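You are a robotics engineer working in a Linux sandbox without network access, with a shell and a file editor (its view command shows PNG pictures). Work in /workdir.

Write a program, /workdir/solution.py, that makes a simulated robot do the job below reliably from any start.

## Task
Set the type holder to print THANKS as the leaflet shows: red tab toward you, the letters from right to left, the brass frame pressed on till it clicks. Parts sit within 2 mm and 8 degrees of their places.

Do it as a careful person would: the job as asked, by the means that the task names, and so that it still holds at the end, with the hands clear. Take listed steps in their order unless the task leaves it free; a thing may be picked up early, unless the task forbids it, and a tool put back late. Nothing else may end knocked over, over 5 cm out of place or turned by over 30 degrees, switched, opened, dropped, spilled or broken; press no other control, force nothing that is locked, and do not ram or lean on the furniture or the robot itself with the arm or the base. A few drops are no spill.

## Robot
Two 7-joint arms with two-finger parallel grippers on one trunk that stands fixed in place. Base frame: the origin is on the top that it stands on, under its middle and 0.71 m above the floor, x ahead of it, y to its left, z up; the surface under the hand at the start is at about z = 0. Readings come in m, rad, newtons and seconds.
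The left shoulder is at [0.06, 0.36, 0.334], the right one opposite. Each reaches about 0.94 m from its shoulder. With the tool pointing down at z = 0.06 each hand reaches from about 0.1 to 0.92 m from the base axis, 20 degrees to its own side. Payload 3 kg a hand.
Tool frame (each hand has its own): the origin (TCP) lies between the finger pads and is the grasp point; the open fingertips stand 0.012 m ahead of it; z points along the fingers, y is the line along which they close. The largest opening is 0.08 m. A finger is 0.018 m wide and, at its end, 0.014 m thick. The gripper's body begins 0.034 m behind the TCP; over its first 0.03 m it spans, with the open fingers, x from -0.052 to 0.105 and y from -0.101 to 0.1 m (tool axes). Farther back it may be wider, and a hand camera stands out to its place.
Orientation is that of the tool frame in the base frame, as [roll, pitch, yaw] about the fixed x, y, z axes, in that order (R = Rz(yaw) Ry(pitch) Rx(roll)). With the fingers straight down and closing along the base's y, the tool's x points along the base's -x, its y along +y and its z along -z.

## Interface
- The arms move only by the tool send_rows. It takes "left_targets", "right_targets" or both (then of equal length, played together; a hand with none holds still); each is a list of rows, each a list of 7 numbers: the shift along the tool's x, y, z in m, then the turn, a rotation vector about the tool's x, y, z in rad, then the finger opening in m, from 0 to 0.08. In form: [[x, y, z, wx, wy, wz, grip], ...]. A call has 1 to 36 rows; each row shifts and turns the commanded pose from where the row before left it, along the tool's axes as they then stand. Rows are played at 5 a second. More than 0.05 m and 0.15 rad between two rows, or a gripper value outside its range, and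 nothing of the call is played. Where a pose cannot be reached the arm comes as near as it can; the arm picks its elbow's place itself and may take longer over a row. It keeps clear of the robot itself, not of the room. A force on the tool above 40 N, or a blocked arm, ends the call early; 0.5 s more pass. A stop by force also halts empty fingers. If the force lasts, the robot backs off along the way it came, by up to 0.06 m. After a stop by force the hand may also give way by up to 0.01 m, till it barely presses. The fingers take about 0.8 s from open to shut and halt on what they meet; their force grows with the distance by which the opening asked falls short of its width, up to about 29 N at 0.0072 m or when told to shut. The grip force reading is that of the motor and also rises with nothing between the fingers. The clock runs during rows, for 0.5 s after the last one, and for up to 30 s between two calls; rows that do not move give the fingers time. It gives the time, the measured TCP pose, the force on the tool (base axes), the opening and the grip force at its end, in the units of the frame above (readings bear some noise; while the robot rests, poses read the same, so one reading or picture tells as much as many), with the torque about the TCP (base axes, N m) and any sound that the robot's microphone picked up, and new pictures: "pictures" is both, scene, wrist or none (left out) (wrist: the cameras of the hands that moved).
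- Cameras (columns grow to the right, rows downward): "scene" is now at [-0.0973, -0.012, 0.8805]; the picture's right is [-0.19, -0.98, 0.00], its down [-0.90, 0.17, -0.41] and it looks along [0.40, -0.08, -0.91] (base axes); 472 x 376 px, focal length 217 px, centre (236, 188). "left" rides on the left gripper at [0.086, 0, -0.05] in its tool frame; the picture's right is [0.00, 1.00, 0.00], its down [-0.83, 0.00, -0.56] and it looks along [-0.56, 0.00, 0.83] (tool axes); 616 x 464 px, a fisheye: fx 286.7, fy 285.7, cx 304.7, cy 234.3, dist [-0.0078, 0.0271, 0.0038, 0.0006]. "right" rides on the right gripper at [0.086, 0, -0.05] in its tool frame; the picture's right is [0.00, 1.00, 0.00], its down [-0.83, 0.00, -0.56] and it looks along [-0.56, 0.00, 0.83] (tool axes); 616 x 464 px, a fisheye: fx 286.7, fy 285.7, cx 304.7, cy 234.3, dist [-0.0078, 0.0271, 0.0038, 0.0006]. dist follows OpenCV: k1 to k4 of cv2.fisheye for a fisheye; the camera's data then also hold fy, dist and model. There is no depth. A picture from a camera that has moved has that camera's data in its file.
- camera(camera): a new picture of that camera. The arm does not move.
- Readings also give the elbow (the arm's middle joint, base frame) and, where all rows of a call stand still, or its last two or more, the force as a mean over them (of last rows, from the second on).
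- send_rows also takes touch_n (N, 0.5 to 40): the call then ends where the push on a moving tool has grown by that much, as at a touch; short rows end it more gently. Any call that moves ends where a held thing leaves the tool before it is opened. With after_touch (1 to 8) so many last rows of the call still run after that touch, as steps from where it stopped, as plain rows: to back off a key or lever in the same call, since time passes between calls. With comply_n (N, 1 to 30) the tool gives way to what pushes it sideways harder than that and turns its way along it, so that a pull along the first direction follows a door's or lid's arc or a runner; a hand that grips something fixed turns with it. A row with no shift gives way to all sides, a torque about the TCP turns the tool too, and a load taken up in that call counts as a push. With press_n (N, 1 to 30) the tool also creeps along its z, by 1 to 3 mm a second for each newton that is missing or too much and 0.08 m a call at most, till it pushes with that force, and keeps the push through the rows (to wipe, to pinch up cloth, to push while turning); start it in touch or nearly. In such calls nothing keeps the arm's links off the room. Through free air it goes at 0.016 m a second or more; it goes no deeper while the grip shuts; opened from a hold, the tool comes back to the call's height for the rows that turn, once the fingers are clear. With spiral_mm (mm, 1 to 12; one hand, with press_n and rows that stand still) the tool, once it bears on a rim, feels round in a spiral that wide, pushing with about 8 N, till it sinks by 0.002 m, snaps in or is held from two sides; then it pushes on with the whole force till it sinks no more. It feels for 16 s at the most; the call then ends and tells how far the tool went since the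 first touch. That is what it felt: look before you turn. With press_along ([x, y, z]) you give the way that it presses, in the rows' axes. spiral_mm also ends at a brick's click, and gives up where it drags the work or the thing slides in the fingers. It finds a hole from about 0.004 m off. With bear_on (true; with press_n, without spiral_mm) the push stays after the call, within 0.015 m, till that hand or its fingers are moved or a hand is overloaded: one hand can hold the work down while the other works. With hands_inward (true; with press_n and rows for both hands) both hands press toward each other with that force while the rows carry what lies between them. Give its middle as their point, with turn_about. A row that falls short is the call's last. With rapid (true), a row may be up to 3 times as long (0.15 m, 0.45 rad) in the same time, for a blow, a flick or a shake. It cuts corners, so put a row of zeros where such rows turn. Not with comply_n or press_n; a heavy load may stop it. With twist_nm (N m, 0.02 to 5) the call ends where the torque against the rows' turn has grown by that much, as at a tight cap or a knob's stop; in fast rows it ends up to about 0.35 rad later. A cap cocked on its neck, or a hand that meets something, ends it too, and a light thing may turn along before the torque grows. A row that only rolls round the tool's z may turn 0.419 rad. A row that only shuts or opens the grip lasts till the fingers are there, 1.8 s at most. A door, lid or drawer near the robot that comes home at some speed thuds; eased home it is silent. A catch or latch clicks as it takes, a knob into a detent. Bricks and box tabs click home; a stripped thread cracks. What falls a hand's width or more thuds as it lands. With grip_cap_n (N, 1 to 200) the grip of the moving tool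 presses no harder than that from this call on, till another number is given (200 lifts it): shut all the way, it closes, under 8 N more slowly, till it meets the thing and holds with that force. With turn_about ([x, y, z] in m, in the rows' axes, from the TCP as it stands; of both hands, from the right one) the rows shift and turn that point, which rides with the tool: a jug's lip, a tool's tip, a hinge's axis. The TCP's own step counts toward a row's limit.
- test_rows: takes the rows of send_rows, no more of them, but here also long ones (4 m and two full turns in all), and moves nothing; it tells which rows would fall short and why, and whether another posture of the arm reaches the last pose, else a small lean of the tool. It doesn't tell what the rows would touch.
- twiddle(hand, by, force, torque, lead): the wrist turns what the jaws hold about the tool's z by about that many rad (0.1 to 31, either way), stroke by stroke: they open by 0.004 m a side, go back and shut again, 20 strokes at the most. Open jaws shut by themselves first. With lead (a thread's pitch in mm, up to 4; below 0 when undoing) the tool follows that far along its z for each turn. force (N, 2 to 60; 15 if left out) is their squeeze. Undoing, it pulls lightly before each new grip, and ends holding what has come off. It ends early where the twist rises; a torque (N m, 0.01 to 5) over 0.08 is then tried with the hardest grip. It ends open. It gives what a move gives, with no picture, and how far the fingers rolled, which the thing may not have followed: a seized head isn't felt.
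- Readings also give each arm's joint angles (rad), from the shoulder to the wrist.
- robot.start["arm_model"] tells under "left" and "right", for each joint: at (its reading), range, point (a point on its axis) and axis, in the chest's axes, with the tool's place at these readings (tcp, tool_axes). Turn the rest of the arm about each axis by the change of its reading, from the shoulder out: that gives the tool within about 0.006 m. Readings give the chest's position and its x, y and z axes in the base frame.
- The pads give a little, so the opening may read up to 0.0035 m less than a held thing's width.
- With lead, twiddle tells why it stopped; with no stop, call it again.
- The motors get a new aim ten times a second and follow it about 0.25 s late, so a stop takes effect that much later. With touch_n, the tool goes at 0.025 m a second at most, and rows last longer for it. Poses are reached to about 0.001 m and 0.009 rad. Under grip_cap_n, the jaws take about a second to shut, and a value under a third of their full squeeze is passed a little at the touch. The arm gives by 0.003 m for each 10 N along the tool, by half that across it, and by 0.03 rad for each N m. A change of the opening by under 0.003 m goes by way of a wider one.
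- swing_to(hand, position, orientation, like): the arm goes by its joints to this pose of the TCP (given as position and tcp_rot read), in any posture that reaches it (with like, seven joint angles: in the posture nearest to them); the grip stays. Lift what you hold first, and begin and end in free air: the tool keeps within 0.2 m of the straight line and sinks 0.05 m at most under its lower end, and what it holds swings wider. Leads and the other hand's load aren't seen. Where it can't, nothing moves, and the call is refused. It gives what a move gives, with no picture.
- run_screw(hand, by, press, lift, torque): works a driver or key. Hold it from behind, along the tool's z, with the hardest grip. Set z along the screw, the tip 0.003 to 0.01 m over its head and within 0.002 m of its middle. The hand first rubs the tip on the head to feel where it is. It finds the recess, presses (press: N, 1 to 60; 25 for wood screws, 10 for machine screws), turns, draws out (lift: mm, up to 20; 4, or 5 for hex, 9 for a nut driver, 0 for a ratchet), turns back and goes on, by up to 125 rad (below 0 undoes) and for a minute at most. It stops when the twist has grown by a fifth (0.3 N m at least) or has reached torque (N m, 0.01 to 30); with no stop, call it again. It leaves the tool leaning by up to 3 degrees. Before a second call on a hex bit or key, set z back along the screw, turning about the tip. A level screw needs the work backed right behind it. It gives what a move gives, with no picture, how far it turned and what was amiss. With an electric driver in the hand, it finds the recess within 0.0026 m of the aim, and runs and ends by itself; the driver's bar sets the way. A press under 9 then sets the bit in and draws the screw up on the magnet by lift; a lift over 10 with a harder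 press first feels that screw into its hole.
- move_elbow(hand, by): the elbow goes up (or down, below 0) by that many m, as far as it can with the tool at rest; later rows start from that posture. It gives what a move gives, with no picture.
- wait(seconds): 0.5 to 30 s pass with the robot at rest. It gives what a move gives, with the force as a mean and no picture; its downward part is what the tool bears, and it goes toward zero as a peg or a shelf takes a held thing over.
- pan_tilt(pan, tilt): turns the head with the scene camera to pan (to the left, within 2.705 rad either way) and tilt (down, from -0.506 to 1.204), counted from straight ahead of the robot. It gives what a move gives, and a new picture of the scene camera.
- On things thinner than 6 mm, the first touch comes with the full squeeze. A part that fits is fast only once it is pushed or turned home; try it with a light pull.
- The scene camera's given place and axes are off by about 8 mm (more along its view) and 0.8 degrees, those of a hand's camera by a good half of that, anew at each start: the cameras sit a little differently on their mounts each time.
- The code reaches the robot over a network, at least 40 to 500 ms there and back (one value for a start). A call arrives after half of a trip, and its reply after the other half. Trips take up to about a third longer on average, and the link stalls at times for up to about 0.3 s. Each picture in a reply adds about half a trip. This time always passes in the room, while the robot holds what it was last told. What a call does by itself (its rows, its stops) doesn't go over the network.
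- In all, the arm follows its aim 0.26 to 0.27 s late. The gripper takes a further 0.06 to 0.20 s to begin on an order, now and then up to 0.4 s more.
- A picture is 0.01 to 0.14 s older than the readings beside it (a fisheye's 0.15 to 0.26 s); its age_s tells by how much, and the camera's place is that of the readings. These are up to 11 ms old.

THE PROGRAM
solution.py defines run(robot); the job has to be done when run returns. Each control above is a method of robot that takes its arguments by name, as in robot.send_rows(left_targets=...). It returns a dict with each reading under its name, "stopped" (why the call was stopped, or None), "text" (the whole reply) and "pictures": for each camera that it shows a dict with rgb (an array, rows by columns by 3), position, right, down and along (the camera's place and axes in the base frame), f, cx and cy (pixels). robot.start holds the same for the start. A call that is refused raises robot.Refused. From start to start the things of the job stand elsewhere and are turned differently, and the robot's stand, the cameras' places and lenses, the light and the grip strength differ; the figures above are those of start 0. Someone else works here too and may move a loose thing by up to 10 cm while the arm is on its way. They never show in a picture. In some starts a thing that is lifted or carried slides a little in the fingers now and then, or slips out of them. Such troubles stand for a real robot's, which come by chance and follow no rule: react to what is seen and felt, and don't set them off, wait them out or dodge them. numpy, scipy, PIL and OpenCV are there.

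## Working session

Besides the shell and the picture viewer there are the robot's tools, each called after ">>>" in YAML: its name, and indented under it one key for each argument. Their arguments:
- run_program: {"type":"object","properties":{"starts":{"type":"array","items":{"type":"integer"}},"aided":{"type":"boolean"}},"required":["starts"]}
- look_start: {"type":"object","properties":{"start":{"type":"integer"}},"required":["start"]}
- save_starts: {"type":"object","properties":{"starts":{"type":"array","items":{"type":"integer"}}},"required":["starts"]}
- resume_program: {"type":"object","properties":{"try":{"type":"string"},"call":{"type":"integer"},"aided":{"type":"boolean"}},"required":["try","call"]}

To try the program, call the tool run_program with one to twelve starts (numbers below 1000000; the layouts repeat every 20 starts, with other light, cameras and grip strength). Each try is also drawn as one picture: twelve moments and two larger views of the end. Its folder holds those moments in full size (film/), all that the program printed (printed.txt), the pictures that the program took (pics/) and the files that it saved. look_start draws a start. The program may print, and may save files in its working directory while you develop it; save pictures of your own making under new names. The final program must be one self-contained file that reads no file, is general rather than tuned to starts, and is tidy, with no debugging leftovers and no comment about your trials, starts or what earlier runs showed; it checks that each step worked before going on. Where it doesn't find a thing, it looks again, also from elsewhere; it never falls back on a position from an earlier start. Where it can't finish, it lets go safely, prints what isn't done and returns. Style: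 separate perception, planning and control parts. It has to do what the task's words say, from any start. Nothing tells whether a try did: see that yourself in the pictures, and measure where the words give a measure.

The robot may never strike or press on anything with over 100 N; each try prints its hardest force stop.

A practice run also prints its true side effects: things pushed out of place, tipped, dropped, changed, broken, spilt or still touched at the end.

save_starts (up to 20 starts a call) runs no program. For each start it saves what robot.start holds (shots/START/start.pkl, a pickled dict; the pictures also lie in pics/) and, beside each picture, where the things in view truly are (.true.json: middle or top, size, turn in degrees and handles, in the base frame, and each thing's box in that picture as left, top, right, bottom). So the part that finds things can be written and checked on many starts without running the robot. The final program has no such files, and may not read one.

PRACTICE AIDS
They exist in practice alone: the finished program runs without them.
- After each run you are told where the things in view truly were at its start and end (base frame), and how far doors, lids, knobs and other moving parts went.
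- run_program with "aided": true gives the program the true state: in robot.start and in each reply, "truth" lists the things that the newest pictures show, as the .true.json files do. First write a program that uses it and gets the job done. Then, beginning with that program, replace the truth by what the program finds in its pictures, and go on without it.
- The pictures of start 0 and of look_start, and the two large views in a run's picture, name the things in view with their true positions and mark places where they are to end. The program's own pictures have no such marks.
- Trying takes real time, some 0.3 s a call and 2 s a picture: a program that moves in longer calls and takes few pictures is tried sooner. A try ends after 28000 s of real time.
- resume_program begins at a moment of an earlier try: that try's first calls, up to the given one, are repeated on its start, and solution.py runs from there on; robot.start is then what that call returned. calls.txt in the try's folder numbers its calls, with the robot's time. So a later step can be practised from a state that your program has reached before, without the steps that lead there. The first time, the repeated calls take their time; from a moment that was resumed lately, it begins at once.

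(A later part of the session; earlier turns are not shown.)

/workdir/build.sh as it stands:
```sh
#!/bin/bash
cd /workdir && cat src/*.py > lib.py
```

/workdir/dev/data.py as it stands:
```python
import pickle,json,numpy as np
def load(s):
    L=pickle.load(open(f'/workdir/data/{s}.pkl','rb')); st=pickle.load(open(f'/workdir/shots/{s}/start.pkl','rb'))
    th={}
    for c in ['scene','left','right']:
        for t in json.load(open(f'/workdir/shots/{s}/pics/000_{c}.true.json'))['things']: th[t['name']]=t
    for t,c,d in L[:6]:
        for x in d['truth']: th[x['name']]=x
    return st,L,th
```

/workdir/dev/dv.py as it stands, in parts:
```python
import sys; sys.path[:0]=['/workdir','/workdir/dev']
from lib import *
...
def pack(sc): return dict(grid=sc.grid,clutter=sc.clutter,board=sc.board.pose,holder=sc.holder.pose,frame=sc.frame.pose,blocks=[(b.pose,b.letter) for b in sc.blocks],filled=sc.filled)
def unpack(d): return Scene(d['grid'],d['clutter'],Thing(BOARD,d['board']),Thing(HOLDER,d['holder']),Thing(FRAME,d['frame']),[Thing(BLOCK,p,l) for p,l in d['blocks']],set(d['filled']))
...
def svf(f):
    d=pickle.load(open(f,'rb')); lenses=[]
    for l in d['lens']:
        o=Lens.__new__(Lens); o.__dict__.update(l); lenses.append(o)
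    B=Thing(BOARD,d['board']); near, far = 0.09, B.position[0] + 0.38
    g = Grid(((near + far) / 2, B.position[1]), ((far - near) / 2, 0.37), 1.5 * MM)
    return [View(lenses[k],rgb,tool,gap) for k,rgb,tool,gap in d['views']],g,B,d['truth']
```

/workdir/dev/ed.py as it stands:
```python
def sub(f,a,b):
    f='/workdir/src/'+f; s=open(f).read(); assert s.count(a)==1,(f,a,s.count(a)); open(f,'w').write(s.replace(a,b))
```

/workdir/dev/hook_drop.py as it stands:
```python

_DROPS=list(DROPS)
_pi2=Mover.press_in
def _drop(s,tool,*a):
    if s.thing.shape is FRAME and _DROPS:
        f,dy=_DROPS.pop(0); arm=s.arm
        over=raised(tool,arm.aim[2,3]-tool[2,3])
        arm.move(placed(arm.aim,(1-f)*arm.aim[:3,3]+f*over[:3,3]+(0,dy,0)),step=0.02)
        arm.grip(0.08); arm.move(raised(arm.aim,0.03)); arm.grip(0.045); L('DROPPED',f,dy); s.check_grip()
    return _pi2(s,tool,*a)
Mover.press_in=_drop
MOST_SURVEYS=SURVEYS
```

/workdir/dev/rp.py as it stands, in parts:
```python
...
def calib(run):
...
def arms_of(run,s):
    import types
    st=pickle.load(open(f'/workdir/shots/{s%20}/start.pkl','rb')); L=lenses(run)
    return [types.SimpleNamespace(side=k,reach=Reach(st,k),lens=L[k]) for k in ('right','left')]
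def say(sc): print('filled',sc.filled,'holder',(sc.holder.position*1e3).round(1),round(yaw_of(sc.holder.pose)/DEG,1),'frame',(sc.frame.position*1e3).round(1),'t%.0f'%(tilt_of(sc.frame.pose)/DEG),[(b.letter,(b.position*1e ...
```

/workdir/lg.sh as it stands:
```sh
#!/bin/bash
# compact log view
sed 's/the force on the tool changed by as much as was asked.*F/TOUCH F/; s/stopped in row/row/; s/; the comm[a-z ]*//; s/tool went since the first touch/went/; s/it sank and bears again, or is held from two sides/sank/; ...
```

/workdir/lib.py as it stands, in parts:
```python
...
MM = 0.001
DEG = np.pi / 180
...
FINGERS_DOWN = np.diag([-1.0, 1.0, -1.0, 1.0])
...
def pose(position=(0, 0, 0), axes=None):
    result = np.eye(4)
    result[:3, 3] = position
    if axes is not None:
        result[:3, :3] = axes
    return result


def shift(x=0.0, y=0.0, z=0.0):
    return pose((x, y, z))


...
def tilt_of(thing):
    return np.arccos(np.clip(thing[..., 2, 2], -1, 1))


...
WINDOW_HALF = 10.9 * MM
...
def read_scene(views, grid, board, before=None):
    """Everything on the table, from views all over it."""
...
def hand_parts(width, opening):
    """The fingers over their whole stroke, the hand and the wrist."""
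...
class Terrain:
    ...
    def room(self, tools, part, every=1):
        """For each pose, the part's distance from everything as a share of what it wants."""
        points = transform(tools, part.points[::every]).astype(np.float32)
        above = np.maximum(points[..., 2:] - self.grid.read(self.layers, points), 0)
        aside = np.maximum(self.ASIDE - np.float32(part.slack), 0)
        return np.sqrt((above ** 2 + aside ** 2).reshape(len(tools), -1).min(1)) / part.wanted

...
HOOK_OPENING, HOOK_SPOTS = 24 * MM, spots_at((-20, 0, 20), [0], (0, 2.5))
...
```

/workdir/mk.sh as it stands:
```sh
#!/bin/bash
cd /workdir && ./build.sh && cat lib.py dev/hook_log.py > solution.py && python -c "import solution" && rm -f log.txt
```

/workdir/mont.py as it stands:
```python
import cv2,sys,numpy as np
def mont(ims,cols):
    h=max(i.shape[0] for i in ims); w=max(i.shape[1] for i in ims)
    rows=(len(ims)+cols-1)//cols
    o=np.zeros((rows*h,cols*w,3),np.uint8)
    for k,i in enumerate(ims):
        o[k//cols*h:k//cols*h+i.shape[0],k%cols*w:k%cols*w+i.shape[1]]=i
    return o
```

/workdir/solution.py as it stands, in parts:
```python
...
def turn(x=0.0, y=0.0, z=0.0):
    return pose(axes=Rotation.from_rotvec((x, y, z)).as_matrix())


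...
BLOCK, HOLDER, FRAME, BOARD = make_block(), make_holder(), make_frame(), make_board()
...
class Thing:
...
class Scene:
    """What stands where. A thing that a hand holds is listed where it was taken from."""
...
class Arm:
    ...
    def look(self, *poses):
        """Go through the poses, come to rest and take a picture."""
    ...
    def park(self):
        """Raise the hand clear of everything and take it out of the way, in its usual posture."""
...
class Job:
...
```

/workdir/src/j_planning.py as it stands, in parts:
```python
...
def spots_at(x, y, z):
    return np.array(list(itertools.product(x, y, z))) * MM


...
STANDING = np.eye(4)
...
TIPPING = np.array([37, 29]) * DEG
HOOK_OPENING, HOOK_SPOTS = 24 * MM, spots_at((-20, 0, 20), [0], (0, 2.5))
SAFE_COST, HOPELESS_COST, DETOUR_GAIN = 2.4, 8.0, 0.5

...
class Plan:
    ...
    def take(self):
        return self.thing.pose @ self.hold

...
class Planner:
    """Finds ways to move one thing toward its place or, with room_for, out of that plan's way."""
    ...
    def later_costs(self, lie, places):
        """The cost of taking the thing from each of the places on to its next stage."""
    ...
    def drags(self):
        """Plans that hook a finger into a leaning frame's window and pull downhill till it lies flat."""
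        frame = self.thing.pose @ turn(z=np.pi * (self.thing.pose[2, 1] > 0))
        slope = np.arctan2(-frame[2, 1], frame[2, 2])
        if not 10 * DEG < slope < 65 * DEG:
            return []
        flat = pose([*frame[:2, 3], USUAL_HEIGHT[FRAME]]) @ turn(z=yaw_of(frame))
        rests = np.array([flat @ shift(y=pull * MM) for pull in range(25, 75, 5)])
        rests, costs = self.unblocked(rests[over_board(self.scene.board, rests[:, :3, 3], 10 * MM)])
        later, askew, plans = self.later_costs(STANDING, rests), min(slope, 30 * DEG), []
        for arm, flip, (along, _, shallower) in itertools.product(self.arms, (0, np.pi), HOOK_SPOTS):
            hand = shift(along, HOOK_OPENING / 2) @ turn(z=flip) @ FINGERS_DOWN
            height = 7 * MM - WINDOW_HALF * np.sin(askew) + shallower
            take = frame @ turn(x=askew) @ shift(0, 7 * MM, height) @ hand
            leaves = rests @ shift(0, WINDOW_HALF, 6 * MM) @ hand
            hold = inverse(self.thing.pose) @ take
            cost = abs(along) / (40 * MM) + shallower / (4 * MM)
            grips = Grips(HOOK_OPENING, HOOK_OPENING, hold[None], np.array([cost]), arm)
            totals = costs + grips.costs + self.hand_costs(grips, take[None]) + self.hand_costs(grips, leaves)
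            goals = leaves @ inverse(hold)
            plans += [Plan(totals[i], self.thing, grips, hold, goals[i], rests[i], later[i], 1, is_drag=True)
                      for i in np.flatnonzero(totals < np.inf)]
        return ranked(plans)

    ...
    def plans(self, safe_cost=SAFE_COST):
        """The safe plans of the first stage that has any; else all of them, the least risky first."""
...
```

```bash
cd /workdir; export OMP_NUM_THREADS=1; cp -r src src_bak_044; cat dev/ed.py; cat > /tmp/e1.py <<'EOF'
import sys; sys.path.insert(0,'/workdir/dev')
from ed import sub
sub('j_planning.py','''HOOK_OPENING, HOOK_SPOTS = 24 * MM, spots_at((-20, 0, 20), [0], (0, 2.5))
''','''HOOK_OPENING, HOOK_SPOTS = 24 * MM, spots_at(range(-30, 31, 15), [0], (0, 2.5))
HOOK_ANGLES = np.array([30, 22, 14, 6]) * DEG
''')
sub('j_planning.py','''        later, askew, plans = self.later_costs(STANDING, rests), min(slope, 30 * DEG), []
        for arm, flip, (along, _, shallower) in itertools.product(self.arms, (0, np.pi), HOOK_SPOTS):
''','''        later, plans = self.later_costs(STANDING, rests), []
        hooks = itertools.product(self.arms, (0, np.pi), np.unique(np.minimum(HOOK_ANGLES, slope)), HOOK_SPOTS)
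        for arm, flip, askew, (along, _, shallower) in hooks:
''')
EOF
python /tmp/e1.py; ./build.sh; cd dev; cat > t41.py <<'EOF'
from rp import *
run='045_start117'
sc=unpack(pickle.load(open('/tmp/sc.pkl','rb'))); arms=arms_of(run,117)
self=Planner(sc,arms,sc.frame)
ps=self.drags(); print(len(ps))
print(sc.frame.pose.round(3), sc.holder.pose.round(3))
for p in ps[:12]: print(p.arm.side, round(p.cost,2), round(p.later,2), (p.take[:3,3]*1e3).round(1), 'lean', round(tilt_of(p.take@FINGERS_DOWN)/DEG), (p.rest[:3,3]*1e3).round(), (p.hold[:3,3]*1e3).round(1))
p=self.plans()[0]; print(p.is_drag,p.cost)
EOF
python t41.py
```

```text
def sub(f,a,b):
    f='/workdir/src/'+f; s=open(f).read(); assert s.count(a)==1,(f,a,s.count(a)); open(f,'w').write(s.replace(a,b))
24
[[ 0.104 -0.685 -0.721  0.222]
 [ 0.995  0.072  0.075  0.065]
 [ 0.    -0.725  0.688  0.042]
 [ 0.     0.     0.     1.   ]] [[ 0.004  1.     0.     0.25 ]
 [-1.     0.004  0.     0.06 ]
 [ 0.     0.     1.     0.034]
 [ 0.     0.     0.     1.   ]]
right 2.3 0.97 [200.9  52.3  38.8] lean 24 [162.  71.  27.] [-15.   15.6  12.1]
right 2.34 1.0 [200.9  52.3  38.8] lean 24 [157.  72.  27.] [-15.   15.6  12.1]
right 2.39 1.03 [200.9  52.3  38.8] lean 24 [152.  72.  27.] [-15.   15.6  12.1]
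right 2.63 0.97 [199.3  37.4  38.8] lean 24 [162.  71.  27.] [-30.   15.6  12.1]
right 2.67 1.0 [199.3  37.4  38.8] lean 24 [157.  72.  27.] [-30.   15.6  12.1]
right 2.72 1.03 [199.3  37.4  38.8] lean 24 [152.  72.  27.] [-30.   15.6  12.1]
left 2.83 0.97 [199.3  37.4  38.8] lean 24 [162.  71.  27.] [-30.   15.6  12.1]
left 2.86 1.0 [199.3  37.4  38.8] lean 24 [157.  72.  27.] [-30.   15.6  12.1]
left 2.9 1.03 [199.3  37.4  38.8] lean 24 [152.  72.  27.] [-30.   15.6  12.1]
left 3.04 0.97 [200.9  52.3  38.8] lean 24 [162.  71.  27.] [-15.   15.6  12.1]
left 3.08 1.0 [200.9  52.3  38.8] lean 24 [157.  72.  27.] [-15.   15.6  12.1]
left 3.13 1.03 [200.9  52.3  38.8] lean 24 [152.  72.  27.] [-15.   15.6  12.1]
True 2.2974222347906057
```

```bash
cd /workdir; ls runs/045_start117 | head -20; wc -l runs/045_start117/calls.txt; sed -n 330,400p runs/045_start117/calls.txt | cut -c1-110; cat runs/045_start117/printed.txt; cat mkdrop.sh
```

```text
cal.pkl
calls.txt
film
film.png
pics
printed.txt
solution.py
649 runs/045_start117/calls.txt
330 637.4 s send_rows
331 641.7 s send_rows
332 643.1 s swing_to
333 646.1 s send_rows
334 647.7 s send_rows
335 648.8 s send_rows
336 650.5 s send_rows
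337 651.6 s send_rows
338 654.1 s send_rows
339 656.0 s send_rows
340 657.7 s send_rows
341 658.8 s send_rows
342 660.3 s send_rows
343 661.4 s send_rows
344 663.3 s send_rows
345 666.6 s send_rows
346 686.4 s test_rows
347 692.5 s send_rows
348 692.7 s test_rows
349 693.0 s test_rows
350 694.1 s send_rows
351 695.3 s send_rows
352 696.2 s send_rows
353 698.1 s send_rows
354 699.1 s send_rows
355 700.4 s send_rows
356 701.8 s send_rows
357 702.9 s send_rows
358 704.0 s send_rows
359 706.8 s send_rows
360 708.1 s send_rows
361 709.5 s send_rows
362 711.6 s send_rows
363 716.7 s send_rows
364 720.4 s send_rows
365 722.1 s send_rows
366 723.3 s send_rows
367 725.4 s send_rows
368 726.5 s send_rows
369 729.0 s send_rows
370 730.9 s send_rows
371 732.6 s send_rows
372 733.7 s send_rows
373 735.2 s send_rows
374 736.4 s send_rows
375 738.3 s send_rows
376 742.6 s send_rows
377 745.6 s send_rows
378 747.1 s send_rows
379 748.3 s send_rows
380 750.0 s send_rows
381 751.1 s send_rows
382 753.6 s send_rows
383 755.5 s send_rows
384 757.4 s send_rows
385 758.5 s send_rows
386 760.0 s send_rows
387 761.2 s send_rows
388 763.1 s send_rows
389 767.0 s send_rows
390 782.5 s send_rows
391 784.0 s send_rows
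392 785.2 s send_rows
393 787.1 s send_rows
394 788.2 s send_rows
395 789.9 s send_rows
396 791.0 s send_rows
397 792.8 s send_rows
398 793.9 s send_rows
399 795.4 s send_rows
400 796.5 s send_rows
Looking again: the block is not where it was
Looking again: the frame is not held as it should be
Looking again: the right hand did not get there (stopped in row 7 (right hand): the held thing left the tool)
Looking again: there is no way to take the frame
Looking again: there is no way to take the frame
Looking again: there is no way to take the frame
Looking again: there is no way to take the frame
Looking again: there is no way to take the frame
Looking again: there is no way to take the frame
Looking again: there is no way to take the frame
Looking again: there is no way to take the frame
Looking again: there is no way to take the frame
Looking again: there is no way to take the frame
Looking again: there is no way to take the frame
Not done: letters not set: none; the frame is not on.
#!/bin/bash
cd /workdir && ./mk.sh && (echo "DROPS=$1; SURVEYS=$2"; cat dev/hook_drop.py dev/cal59.py) >> solution.py && python -c "import solution" && rm -f log.txt
```

```bash
cd /workdir; export OMP_NUM_THREADS=1; cat > dev/gencal.py <<'EOF'
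import sys
from rp import *
c=calib(sys.argv[1])
sys.stdout=open('/tmp/calhook.py','w')
print('_CORR=',{k:v.tolist() for k,v in c['corr'].items()})
print('_BOARD=np.array(',c['board'].tolist(),')')
print('''
_ji=Job.__init__
def _jinit(s,robot):
    _ji(s,robot); s.surveyor.board=Thing(BOARD,_BOARD)
    for a in s.arms:
        a.opening=min(a.gap,0.08) if a.gap<0.075 else 0.08
        a.park(); l=a.look().lens; l.mount=l.given_mount@np.array(_CORR[a.side]); l.calibrated=True
Job.__init__=_jinit
''')
EOF
cat > mkresume.sh <<'EOF'
#!/bin/bash
# mkresume.sh RUN [extra hook text]
cd /workdir/dev && python gencal.py $1 >/dev/null && cd /workdir && ./mk.sh && (echo; cat /tmp/calhook.py; echo "$2"; [ -n "$3" ] && cat $3; true) >> solution.py && python -c "import solution" && rm -f log.txt
EOF
chmod +x mkresume.sh; ./mkresume.sh 045_start117 "MOST_SURVEYS=4"; tail -12 solution.py | cut -c1-200; cat src/h_scene.py | sed -n 1,229p
```

```text
_CORR= {'right': [[0.9999895290028266, 0.0017130343513391017, -0.00424351246211741, 0.0017216822811583943], [-0.001730043419145427, 0.999990472081079, -0.0040078294410136935, 0.002318163623719227], [0
_BOARD=np.array( [[7.08273575349227e-05, -0.9999999613675695, -0.00026879052087372017, 0.28439977035625946], [0.9999999971256949, 7.083462768775101e-05, -2.7038229879768874e-05, 0.05979814967264646], 

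_ji=Job.__init__
def _jinit(s,robot):
    _ji(s,robot); s.surveyor.board=Thing(BOARD,_BOARD)
    for a in s.arms:
        a.opening=min(a.gap,0.08) if a.gap<0.075 else 0.08
        a.park(); l=a.look().lens; l.mount=l.given_mount@np.array(_CORR[a.side]); l.calibrated=True
Job.__init__=_jinit

MOST_SURVEYS=4
# =============================================================================
# Perception: the whole scene
# =============================================================================
LEAFLET_WIDTH, LEAFLET_HEIGHT, LEAFLET_MARGIN = 0.445, 0.28, 0.013
LEAST_CLUTTER = 10 * MM
LEAST_LARGE_SCORE = 0.38


class Trouble(Exception):
    """A step did not go as planned; the scene has to be looked at afresh."""


@dataclass
class Scene:
    """What stands where. A thing that a hand holds is listed where it was taken from."""

    grid: Grid
    clutter: np.ndarray
    board: Thing
    holder: Thing
    frame: Thing
    blocks: list = field(default_factory=list)
    filled: set = field(default_factory=set)

    @property
    def seated(self):
        return [Thing(BLOCK, self.holder.pose @ pocket(index), WORD[index]) for index in self.filled]

    def missing_letters(self):
        return [letter for index, letter in enumerate(WORD) if index not in self.filled]

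    def word_blocks(self):
        """The loose blocks that are needed or, being unread, may be."""
        missing = self.missing_letters()
        return [block for block in self.blocks if missing and block.letter in (None, *missing)]

    def things(self, *without):
        listed = (self.board, self.holder, self.frame, *self.blocks)
        loose = [thing for thing in listed if thing not in without]
        return loose + (self.seated if self.holder in loose else [])

    def near(self, thing, *without):
        """The other things that may hide a part of it."""
        return [other for other in self.things(thing, self.board, *without)
                if other.gap_to(thing.position[None])[0] < 0.12]

    def replace(self, old, new):
        self.blocks = [new if block is old else block for block in self.blocks]
        self.holder, self.frame = (new if thing is old else thing for thing in (self.holder, self.frame))


def seat_error(thing, seat, half_turn):
    """The largest distance of a corner from where it is when the thing is seated."""
    turns = (0, np.pi) if half_turn else (0,)
    here = transform(thing.pose, thing.shape.corners)
    return min(np.linalg.norm(transform(seat @ turn(z=angle), thing.shape.corners) - here, axis=1).max()
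               for angle in turns)


def is_seated(block, holder, index):
    return (block.letter == WORD[index] and
            seat_error(block, holder.pose @ pocket(index), block.letter in HALF_TURN_LETTERS) < 3.5 * MM)


def frame_is_on(frame, holder):
    seat = holder.pose @ FRAME_SEAT
    heights = transform(inverse(seat) @ frame.pose, FRAME.corners)[:, 2] - FRAME.corners[:, 2]
    return seat_error(frame, seat, True) < 5 * MM and heights.max() < 2 * MM


def levelled(thing):
    """The thing without a tilt that is only noise."""
    if tilt_of(thing.pose) > 2 * DEG:
        return thing
    return thing.at(pose(thing.position) @ turn(z=yaw_of(thing.pose)))


def stood_level(block, views, others):
    """A block that is seen nearly upright, set level on the table or the board if that fits."""
    floor = BOARD_HEIGHT * (block.position[2] > POCKET_DEPTH + BOARD_HEIGHT / 2)
    level = block.at(pose([*block.position[:2], floor + POCKET_DEPTH]) @ turn(z=yaw_of(block.pose)))
    if tilt_of(block.pose) > 10 * DEG or distance(level.pose, block.pose) > 3 * MM:
        return block
    views = nearest_views(block.position, views, 6)
    level = fit(level, views, RESTING, others, (3, 2, 2))
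    return level if agreement(level, views, others) > 0.8 * agreement(block, views, others) else block


def leaflet_heights(points, grid, board):
    """The heights of the leaning leaflet, from the plane that most high points lie on."""
    heights = np.zeros(grid.shape, np.float32)
    points = points[(points[:, 2] > 20 * MM) & (board.gap_to(points * (1, 1, 0)) > 30 * MM)]
    best = np.zeros(0, bool)
    for picks in np.random.default_rng(0).integers(len(points) or 1, size=(300 * (len(points) > 0), 3)):
        normal = unit(np.cross(*(points[picks[1:]] - points[picks[0]])))
        if 0.1 < abs(normal[2]) < 0.8:
            best = max(best, np.abs((points - points[picks[0]]) @ normal) < 2.5 * MM, key=np.sum)
    if best.sum() < 600:
        return heights
    middle = points[best].mean(0)
    normal = np.linalg.svd(points[best] - middle, full_matrices=False)[2][2]
    along = unit(np.cross(normal, UP))
    along *= np.sign((middle - board.position) @ along)
    printed = points[best & (points[:, 2] > min(45 * MM, middle[2]))]
    near_end = np.percentile((printed - middle) @ along, 0.7) - LEAFLET_MARGIN
    cells = grid.cells() - middle
    beside = (cells @ along > near_end) & (cells @ along < near_end + LEAFLET_WIDTH)
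    return np.clip(5 * MM - cells @ normal / normal[2], 0, LEAFLET_HEIGHT).astype(np.float32) * beside


def unexplained(points, things):
    """Whether each point lies apart from all of the things."""
    apart = np.ones(len(points), bool)
    for thing in things:
        apart &= thing.gap_to(points) > 4.5 * MM
    return apart


def clutter_heights(points, grid):
    """A height map from stray edge points; what stands high is taken to widen downward."""
    company = cKDTree(points).query_ball_point(points, 5 * MM, return_length=True)
    points = points[company >= np.where(points[:, 2] > 20 * MM, 22, 8)]
    heights = grid.highest(np.c_[points[:, :2], np.maximum(points[:, 2] + MM, LEAST_CLUTTER)])
    cone = np.where(heights > 40 * MM, heights, 0)
    for _ in range(int(0.05 / grid.cell)):
        cone = np.maximum(cone, grid.grown(cone, grid.cell) - 2.2 * grid.cell)
    return np.maximum(heights, cone)


def is_over_a_pocket(block, holder):
    misses = [offset(holder.pose @ pocket(index), block.pose)[:2] for index in range(len(WORD))]
    return tilt_of(block.pose) < 20 * DEG and np.linalg.norm(misses, axis=1).min() < 6 * MM


def is_plausible(block, others):
    """It neither floats nor sinks into something else."""
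    skin = block.skin
    solid = [other for other in others if not (other.shape is HOLDER and is_over_a_pocket(block, other))]
    sunk = any(np.mean(other.gap_to(skin) == 0) > 0.25 for other in solid)
    borne = block.bottom < 15 * MM or any(other.gap_to(skin).min() < 3 * MM for other in others)
    return borne and not sunk and block.bottom > -4 * MM


def pocket_block(holder, index, views, others):
    """The block that stands in a pocket, if one does."""
    guess = Thing(BLOCK, holder.pose @ pocket(index))
    views = nearest_views(transform(guess.pose, LETTER_LEVEL * UP), views, 4)
    readings = [read_letter(guess.at(guess.pose @ shift(x * MM, y * MM)), views, others)
                for x, y in itertools.product((0, -1.2, 1.2), repeat=2)]
    block, _ = max(readings, key=lambda reading: reading[1] or 0)
    if block.letter is None:
        return None
    return fit(block, views, spread(2, 3, 3, 3), others, (3, 2, 2))


def find_stamp(views, grid, leaflet, brassy_points, before):
    """The holder and the frame; the pictures of them on the leaflet do not count."""
    coarse = Grid(grid.cells().mean((0, 1)), np.array(grid.shape) * grid.cell / 2, 3 * MM)

    def guesses(shape):
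        found = colour_guesses(shape, views, coarse, 6)
        return [guess for guess in found if not grid.read(leaflet, guess[:3, 3])][:2]

    score, frame = find_large(FRAME, guesses(FRAME), views)
    if score < 0.7:
        leaning = find_large(FRAME, leaning_guesses(brassy_points, views), views)
        score, frame = max((score, frame), leaning, key=lambda pair: pair[0])
    if score < LEAST_LARGE_SCORE:
        raise Trouble("the frame is not to be seen")
    last_seen, letters = ([before.holder.pose], before.seated) if before else ([], [])
    score, holder = find_large(HOLDER, guesses(HOLDER) + last_seen, views, [frame, *letters])
    if score < LEAST_LARGE_SCORE:
        raise Trouble("the holder is not to be seen")
    return levelled(holder), frame


def filled_pockets(scene, views, before):
    """The pockets that hold their letters; one that the frame covers is taken to be as before."""
    filled, covered = set(), frame_leans_on_holder(scene)
    for index in range(len(WORD)):
        block = pocket_block(scene.holder, index, views, scene.things(scene.board))
        if block and is_seated(block, scene.holder, index) or covered and before and index in before.filled:
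            filled.add(index)
    return filled


def frame_leans_on_holder(scene):
    high_points = scene.frame.skin[scene.frame.skin[:, 2] > scene.holder.position[2]]
    return len(high_points) > 0 and scene.holder.gap_to(high_points).min() < 18 * MM


def add_blocks(scene, seeds, views):
    """List the blocks that are found at the seeds; the doubtful ones too while letters are lacking."""
    def add(block):
        if is_plausible(block, scene.things()):
            scene.blocks.append(stood_level(block, views, scene.things(scene.board)))

    doubtful = []
    for seed in seeds[scene.board.gap_to(seeds) < 0.22]:
        if all(block.gap_to(seed[None])[0] > 6 * MM for block in scene.blocks):
            score, block = find_block(seed, views, scene.things(scene.board))
            if score > 0.42:
                add(block)
            elif score > 0.28:
                doubtful.append((score, block))
    for _, block in sorted(doubtful, key=lambda pair: -pair[0]):
        if len(scene.word_blocks()) < len(scene.missing_letters()):
            add(block)


def read_scene(views, grid, board, before=None):
    """Everything on the table, from views all over it."""
    points, cues = edge_points(views, grid, np.r_[-6:54:2, 54:130:3] * MM)
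    leaflet = leaflet_heights(points, grid, board)
    stray = grid.read(grid.grown(leaflet, 6 * MM), points) == 0
    holder, frame = find_stamp(views, grid, leaflet, points[stray & (cues[:, BRASS] > 0.3)], before)
    scene = Scene(grid, None, board, holder, frame)
    scene.filled = filled_pockets(scene, views, before)

    stray &= unexplained(points, scene.things())
    taken = np.maximum(leaflet, grid.highest(np.vstack([thing.skin for thing in scene.things()])))
    add_blocks(scene, block_seeds(points[stray], cues[stray], views, grid, taken)[:16], views)
    # The like edges of neighbouring pockets match each other and show as points in the air.
    over_holder = holder.gap_to(points * (1, 1, 0) + holder.position[2] * UP) < MM
    points = points[stray & ~over_holder & unexplained(points, scene.blocks) & (points[:, 2] > -3 * MM)]
    scene.clutter = np.maximum(leaflet, clutter_heights(points, grid))
    return scene
```

```bash
cd /workdir; export OMP_NUM_THREADS=1; cat >> solution.py <<'EOF'
_ji2=Job.__init__
def _jinit2(s,robot):
    _ji2(s,robot); H=Thing(HOLDER,pose([0.250,0.060,0.034])@turn(z=-np.pi/2+0.004)); s.scene=Scene(None,None,s.surveyor.board,H,None,[],set(range(6)))
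Job.__init__=_jinit2
EOF
python -c "import solution"; rm -f log.txt
```

```text
(no output)
```

>>> resume_program:
  try: "045_start117"
  call: 389
  aided: true

```text
start 117: the program ran to its end; ended at 973 s after 96 calls; force stops 0; side effects: none; picture: runs/049_start117/film.png
truly, at the start (base frame, m): type holder middle [0.245, 0.06, 0.023], turned -90.0 degrees; letter t block middle [0.344, 0.26, 0.01], turned 60.0 degrees; letter h block middle [0.306, -0.009, 0.026], turned 168.0 degrees; letter a block middle [0.319, -0.057, 0.026], turned -19.0 degrees; letter n block middle [0.257, -0.069, 0.026], turned 42.0 degrees; letter k block middle [0.455, 0.127, 0.014], turned -70.0 degrees; letter s block middle [0.407, -0.093, 0.014], turned 108.0 degrees; brass frame middle [0.158, 0.137, 0.017], turned -95.0 degrees; flask lid middle [0.717, -0.088, 0.147], turned -90.0 degrees; stamp leaflet middle [0.59, 0.202, 0.133], turned -90.0 degrees; phone stand middle [0.402, -0.173, 0.037], turned -114.0 degrees; vacuum flask middle [0.717, -0.088, 0.073], turned -90.0 degrees; remote control middle [0.679, -0.142, 0.007], turned -99.0 degrees; frosted glass bowl middle [0.693, -0.27, 0.021], turned -90.0 degrees; letter l block middle [0.393, 0.03, 0.026], turned -90.0 degrees; scribble pad middle [0.225, -0.235, 0.005], turned -94.0 degrees
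truly, at the end (base frame, m): type holder middle [0.245, 0.06, 0.023], turned -90.0 degrees; letter t block middle [0.251, 0.002, 0.036], turned -90.0 degrees; letter h block middle [0.251, 0.025, 0.036], turned 90.0 degrees; letter a block middle [0.251, 0.048, 0.036], turned -90.0 degrees; letter n block middle [0.25, 0.071, 0.036], turned 90.0 degrees; letter k block middle [0.25, 0.095, 0.036], turned -90.0 degrees; letter s block middle [0.25, 0.118, 0.036], turned 90.0 degrees; brass frame middle [0.25, 0.06, 0.03], turned -90.0 degrees; pen holder middle [0.427, 0.625, 0.051], turned -84.0 degrees; aqua click pen middle [0.35, 0.556, 0.005], turned -104.0 degrees; thick black marker middle [0.282, 0.553, 0.008], turned -97.0 degrees; grey rollerball pen middle [0.284, 0.615, 0.005], turned -92.0 degrees; black brush pen middle [0.323, 0.534, 0.005], turned -98.0 degrees; olive gel pen middle [0.283, 0.579, 0.004], turned -94.0 degrees; black double marker middle [0.317, 0.522, 0.005], turned -99.0 degrees; peach gel pen middle [0.296, 0.515, 0.005], turned -99.0 degrees
Looking again: there is no way to take the frame
Done: the holder is set for THANKS and the frame is on.
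```

```bash
cd /workdir; ./lg.sh 049_start117 220 | tail -70
```

```text
[28 817s] SCENE filled {0,1,2,3,4,5} holder [249.7,59.8,34.0] -89.8 frame [221.7,65.1,41.4] t46 E@330,90,24t0 L@393,30,24t0
[28 817s] TROUBLE there is no way to take the frame
[54 885s] SCENE filled {0,1,2,3,4,5} holder [249.9,59.8,34.0] -89.8 frame [221.9,65.0,41.5] t47 E@330,90,24t0 L@393,30,24t0
[58 906s] PLAN frame None tilt47 right c2.4 w24/24 y84p-0>y84p0 lean22 rest0 at [162.2,71.2] later 1.0
[59 908s]   v1 again frame 0.97 [0,-0.2,0] [0.3,-0.1,-0.1] truth brass fr [0.1,-0.5,-0.2] tilt 46
[69 924s]   v2 again frame 0.92 [3.0,-1.0,0] [0,0,-13.3] truth brass fr [0.5,0.1,-0.5] tilt 0
[76 939s] PLAN frame None tilt0 right c1.0 w54/66 y71p-0>y90p0 SEAT
[77 941s]   v3 again frame 0.86 [-0.2,-0.1,0] [0,0,0] truth brass fr [0.6,-0.1,-0.5] tilt 0
[82 947s]   grip gap 53.7 of 54.0/66 F 32.1 [-0.6,0.3,-0.2] at [163.7,74.4,28.4] hold [0,0,2.0] truth brass fr [-0.4,-0.1,-0.5] tilt 0
[83 948s]   grip gap 53.7 of 54.0/66 F 32.4 [0.6,-0.4,-1.0] at [165.1,74.3,73.9] hold [0,0,2.0] truth brass fr [0,-0.2,0] tilt 0
[85 951s]   grip gap 53.7 of 54.0/66 F 32.4 [0.9,0.9,-1.7] at [178.2,58.8,82.7] hold [0,0,2.0] truth brass fr [0.2,0.3,-0.2] tilt 0
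[85 951s]   v4 held 0.83 [-0.3,-0.2,-0.2] [0,-0.1,0.1] gap 53.7 truth brass fr [0.5,0.6,0] tilt 0
[85 951s]   v5 again holder 0.75 [-0.1,1.0,0] [0,0,0.1] truth type hol [5.8,-0.1,0] tilt 0
[91 961s]   >> the right went: [-0.0004,0,-0.0008] | heard: snap | row 4 (right hand): sankF [[0,1.4,-3.3]]
[91 961s]   pressed 14 {'spiral_mm': 3} [-0.3,0.1,0.5] True
[94 965s]   v6 again frame 0.87 [0.4,-0.1,0] [0,0,-0.1] truth brass fr [0.9,0.2,-0.5] tilt 0
[94 965s]   frame_is_on True [-0.4,0.1,0] [0,0,179.9]
[94 965s]   frame_is_on True [-0.4,0.1,0] [0,0,179.9]
[96 973s] END real 152 s
```

View /workdir/runs/049_start117/film.png

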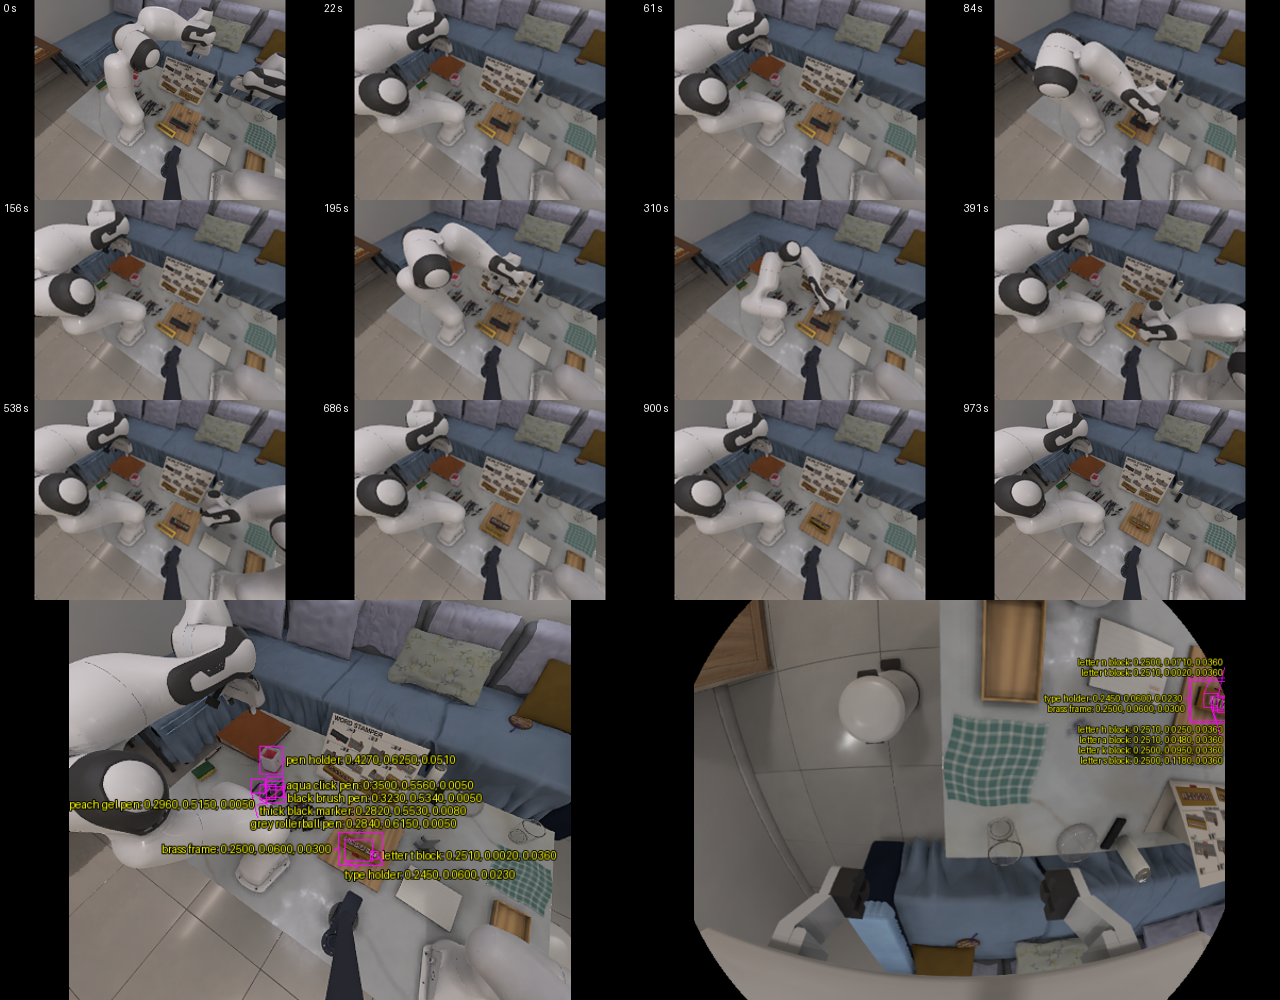

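```bash
cd /workdir; export OMP_NUM_THREADS=1; ls runs/049_start117; cat dev/dv.py | head -70
```

```text
calls.txt
film
film.png
log.txt
p058.pkl
p076.pkl
pics
printed.txt
solution.py
sv.pkl
sv2.pkl
v001_again.pkl
v002_again.pkl
v003_again.pkl
v004_held.pkl
v005_again.pkl
v006_again.pkl
import sys; sys.path[:0]=['/workdir','/workdir/dev']
from lib import *
import lib, pickle, time
from data import load
from mont import mont
np.set_printoptions(precision=3,suppress=True,linewidth=200)
def toolof(d,h): return pose(d[h+'_position'],Rotation.from_euler('xyz',d[h+'_tcp_rot']).as_matrix())
def views_of(L):
    t,h,d=L[0]; lens=Lens(d['pictures'][h],toolof(d,h))
    V=[View(lens,d['pictures'][h]['rgb'],toolof(d,h),d[h+'_finger_gap']) for t,h,d in L]
    for v,l in zip(V,L): v.tag=l[0]
    return lens,V
def crop(view,things,centre=None,half=60,k=4,others=()):
    c=view.project(np.array(centre if centre is not None else things[0].position)); 
    M=np.array([[k,0,k*(half-c[0])],[0,k,k*(half-c[1])]])
    im=cv2.convertScaleAbs(cv2.warpAffine(view.rgb[...,::-1],M,(2*half*k,2*half*k),flags=cv2.INTER_CUBIC),alpha=1.4)
    for t in things:
        e=visible_edges(t,view,others)
        for u in view.project(transform(t.pose,e.points)): cv2.circle(im,tuple((M@np.r_[u,1]*16).astype(int)),16,(255,255,0),-1,cv2.LINE_AA,4)
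    return im
def save(ims,cols,name='a'): cv2.imwrite(f'/workdir/v/{name}.png',mont(ims,cols))
def calibrated(s):
    st,L,th=load(s); lens,V=views_of(L); lens.mount,H,F,B=pickle.load(open(f'/workdir/data/cal{s}.pkl','rb')); lens.calibrated=True
    [v.update() for v in V]
    return V,th,Thing(HOLDER,H),Thing(FRAME,F),Thing(BOARD,B)
def hcol(h):
    u=np.interp(h,[0,.012,.04,.08,.2],[0,70,170,220,255]).astype('u1'); im=cv2.applyColorMap(u,cv2.COLORMAP_TURBO); im[h<-.005]=0; return im
def ortho(V,g,z):
    S=[sample(v.rgb,v.pixels_of(g,z)) for v in V]; W=[sample(v.shown,v.pixels_of(g,z))[...,None] for v in V]
    return cv2.convertScaleAbs((sum(s*w for s,w in zip(S,W))/(sum(W)+1e-3))[...,::-1],alpha=1.3)
import glob,os
def sv(s):
    f=f'/workdir/data/sv{s}.pkl'
    if not os.path.exists(f): os.system(f"cp {sorted(glob.glob(f'/workdir/runs/*_start{s}/sv.pkl'))[-1]} {f}")
    d=pickle.load(open(f,'rb')); lenses=[]
    for l in d['lens']:
        o=Lens.__new__(Lens); o.__dict__.update(l); lenses.append(o)
    return [View(lenses[k],rgb,tool,gap) for k,rgb,tool,gap in d['views']],Thing(BOARD,d['board']),d['truth']
def pack(sc): return dict(grid=sc.grid,clutter=sc.clutter,board=sc.board.pose,holder=sc.holder.pose,frame=sc.frame.pose,blocks=[(b.pose,b.letter) for b in sc.blocks],filled=sc.filled)
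def unpack(d): return Scene(d['grid'],d['clutter'],Thing(BOARD,d['board']),Thing(HOLDER,d['holder']),Thing(FRAME,d['frame']),[Thing(BLOCK,p,l) for p,l in d['blocks']],set(d['filled']))
def scene_of(s): return unpack(pickle.load(open(f'/workdir/data/scene{s}.pkl','rb')))
def draw_scene(sc,k=1.0):
    h=np.maximum(sc.clutter,sc.grid.highest(np.vstack([t.skin for t in sc.things()]))); h=np.where(h>0,h,-1)
    return cv2.resize(hcol(h)[::-1,::-1],None,fx=k,fy=k,interpolation=0)
SH={s.name:s for s in (BLOCK,HOLDER,FRAME,BOARD)}
def ut(t): return Thing(SH[t[0]],t[1],t[2])
def uv(v):
    o=Lens.__new__(Lens); o.__dict__.update(v[3]); return View(o,v[0],v[1],v[2])
def rec(run,n):
    d=pickle.load(open(glob.glob(f'/workdir/runs/{run}/v{n:03d}_*.pkl')[0],'rb')); d['view']=uv(d['view']); d['thing']=ut(d['thing']); d['others']=[ut(o) for o in d.get('others',[])]; return d
def svf(f):
    d=pickle.load(open(f,'rb')); lenses=[]
    for l in d['lens']:
        o=Lens.__new__(Lens); o.__dict__.update(l); lenses.append(o)
    B=Thing(BOARD,d['board']); near, far = 0.09, B.position[0] + 0.38
    g = Grid(((near + far) / 2, B.position[1]), ((far - near) / 2, 0.37), 1.5 * MM)
    return [View(lenses[k],rgb,tool,gap) for k,rgb,tool,gap in d['views']],g,B,d['truth']
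```

```bash
cd /workdir/dev; export OMP_NUM_THREADS=1; cat > t42.py <<'EOF'
from rp import *
run='045_start117'; arms=arms_of(run,117)
H=Thing(HOLDER,pose([0.250,0.060,0.034])@turn(z=-np.pi/2+0.004))
out=[]
for f in ('sv.pkl','sv2.pkl'):
    V,g,B,tr=svf('/workdir/runs/049_start117/'+f)
    sc=read_scene(V,g,B,Scene(None,None,B,H,None,[],set(range(6)))); say(sc); out.append(pack(sc))
pickle.dump(out,open('/tmp/scs.pkl','wb'))
EOF
python t42.py; cat > t43.py <<'EOF'
from rp import *
run='045_start117'; arms=arms_of(run,117)
for d in pickle.load(open('/tmp/scs.pkl','rb'))+[pickle.load(open('/tmp/sc.pkl','rb'))]:
    sc=unpack(d); self=Planner(sc,arms,sc.frame); print(len(self.drags()))
    frame = self.thing.pose @ turn(z=np.pi * (self.thing.pose[2, 1] > 0))
    slope = np.arctan2(-frame[2, 1], frame[2, 2])
    parts=hand_parts(HOOK_OPENING,HOOK_OPENING)
    for askew in (30,22,14,6,0,-8):
      for y in (7,9):
        r=[]
        for shallower in (0,2.5):
          for along in (-30,-15,0,15,30):
            hand = shift(along*MM, HOOK_OPENING / 2) @ FINGERS_DOWN
            height = 7 * MM - WINDOW_HALF * np.sin(askew*DEG) + shallower*MM
            take = frame @ turn(x=askew*DEG) @ shift(0, y * MM, height) @ hand
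            r.append(min(self.terrain.room(take[None],p)[0] for p in parts))
        print(askew,y,np.round(r,2))
EOF
python t43.py
```

```text
filled {0, 1, 2, 3, 4, 5} holder [249.7  59.8  34. ] -89.8 frame [221.7  65.1  41.4] t46 [('E', [330.0, 90.0, 24.0]), ('L', [393.0, 30.0, 24.0])]
filled {0, 1, 2, 3, 4, 5} holder [249.8  59.7  34. ] -89.8 frame [221.9  65.   41.5] t47 [('E', [330.0, 90.0, 24.0]), ('L', [393.0, 30.0, 24.0])]
0
30 7 [0.   0.   0.   0.   0.   0.14 0.01 0.   0.   0.  ]
30 9 [0.  0.  0.  0.  0.  0.2 0.  0.  0.  0. ]
22 7 [0.   0.   0.   0.   0.   0.28 0.2  0.23 0.02 0.02]
22 9 [0.   0.   0.   0.   0.   0.21 0.21 0.21 0.2  0.  ]
14 7 [0.   0.   0.   0.   0.   0.   0.   0.13 0.14 0.13]
14 9 [0. 0. 0. 0. 0. 0. 0. 0. 0. 0.]
6 7 [0. 0. 0. 0. 0. 0. 0. 0. 0. 0.]
6 9 [0. 0. 0. 0. 0. 0. 0. 0. 0. 0.]
0 7 [0. 0. 0. 0. 0. 0. 0. 0. 0. 0.]
0 9 [0. 0. 0. 0. 0. 0. 0. 0. 0. 0.]
-8 7 [0. 0. 0. 0. 0. 0. 0. 0. 0. 0.]
-8 9 [0. 0. 0. 0. 0. 0. 0. 0. 0. 0.]
24
30 7 [0.   0.   0.   0.   0.   0.17 0.04 0.   0.   0.  ]
30 9 [0.   0.   0.   0.   0.   0.2  0.03 0.   0.   0.  ]
22 7 [0.   0.   0.   0.   0.   0.48 0.43 0.2  0.04 0.04]
22 9 [0.   0.   0.   0.   0.   0.56 0.3  0.23 0.2  0.  ]
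14 7 [0.   0.   0.   0.   0.   0.11 0.11 0.11 0.11 0.11]
14 9 [0. 0. 0. 0. 0. 0. 0. 0. 0. 0.]
6 7 [0. 0. 0. 0. 0. 0. 0. 0. 0. 0.]
6 9 [0. 0. 0. 0. 0. 0. 0. 0. 0. 0.]
0 7 [0. 0. 0. 0. 0. 0. 0. 0. 0. 0.]
0 9 [0. 0. 0. 0. 0. 0. 0. 0. 0. 0.]
-8 7 [0. 0. 0. 0. 0. 0. 0. 0. 0. 0.]
-8 9 [0. 0. 0. 0. 0. 0. 0. 0. 0. 0.]
24
30 7 [0.   0.   0.   0.   0.   0.2  0.03 0.03 0.   0.  ]
30 9 [0.   0.   0.   0.   0.   0.22 0.09 0.   0.   0.  ]
22 7 [0.   0.   0.   0.   0.   0.53 0.49 0.22 0.1  0.  ]
22 9 [0.01 0.   0.   0.   0.   0.62 0.35 0.29 0.2  0.  ]
14 7 [0.   0.   0.   0.   0.   0.23 0.23 0.23 0.23 0.2 ]
14 9 [0. 0. 0. 0. 0. 0. 0. 0. 0. 0.]
6 7 [0. 0. 0. 0. 0. 0. 0. 0. 0. 0.]
6 9 [0. 0. 0. 0. 0. 0. 0. 0. 0. 0.]
0 7 [0. 0. 0. 0. 0. 0. 0. 0. 0. 0.]
0 9 [0. 0. 0. 0. 0. 0. 0. 0. 0. 0.]
-8 7 [0. 0. 0. 0. 0. 0. 0. 0. 0. 0.]
-8 9 [0. 0. 0. 0. 0. 0. 0. 0. 0. 0.]
```

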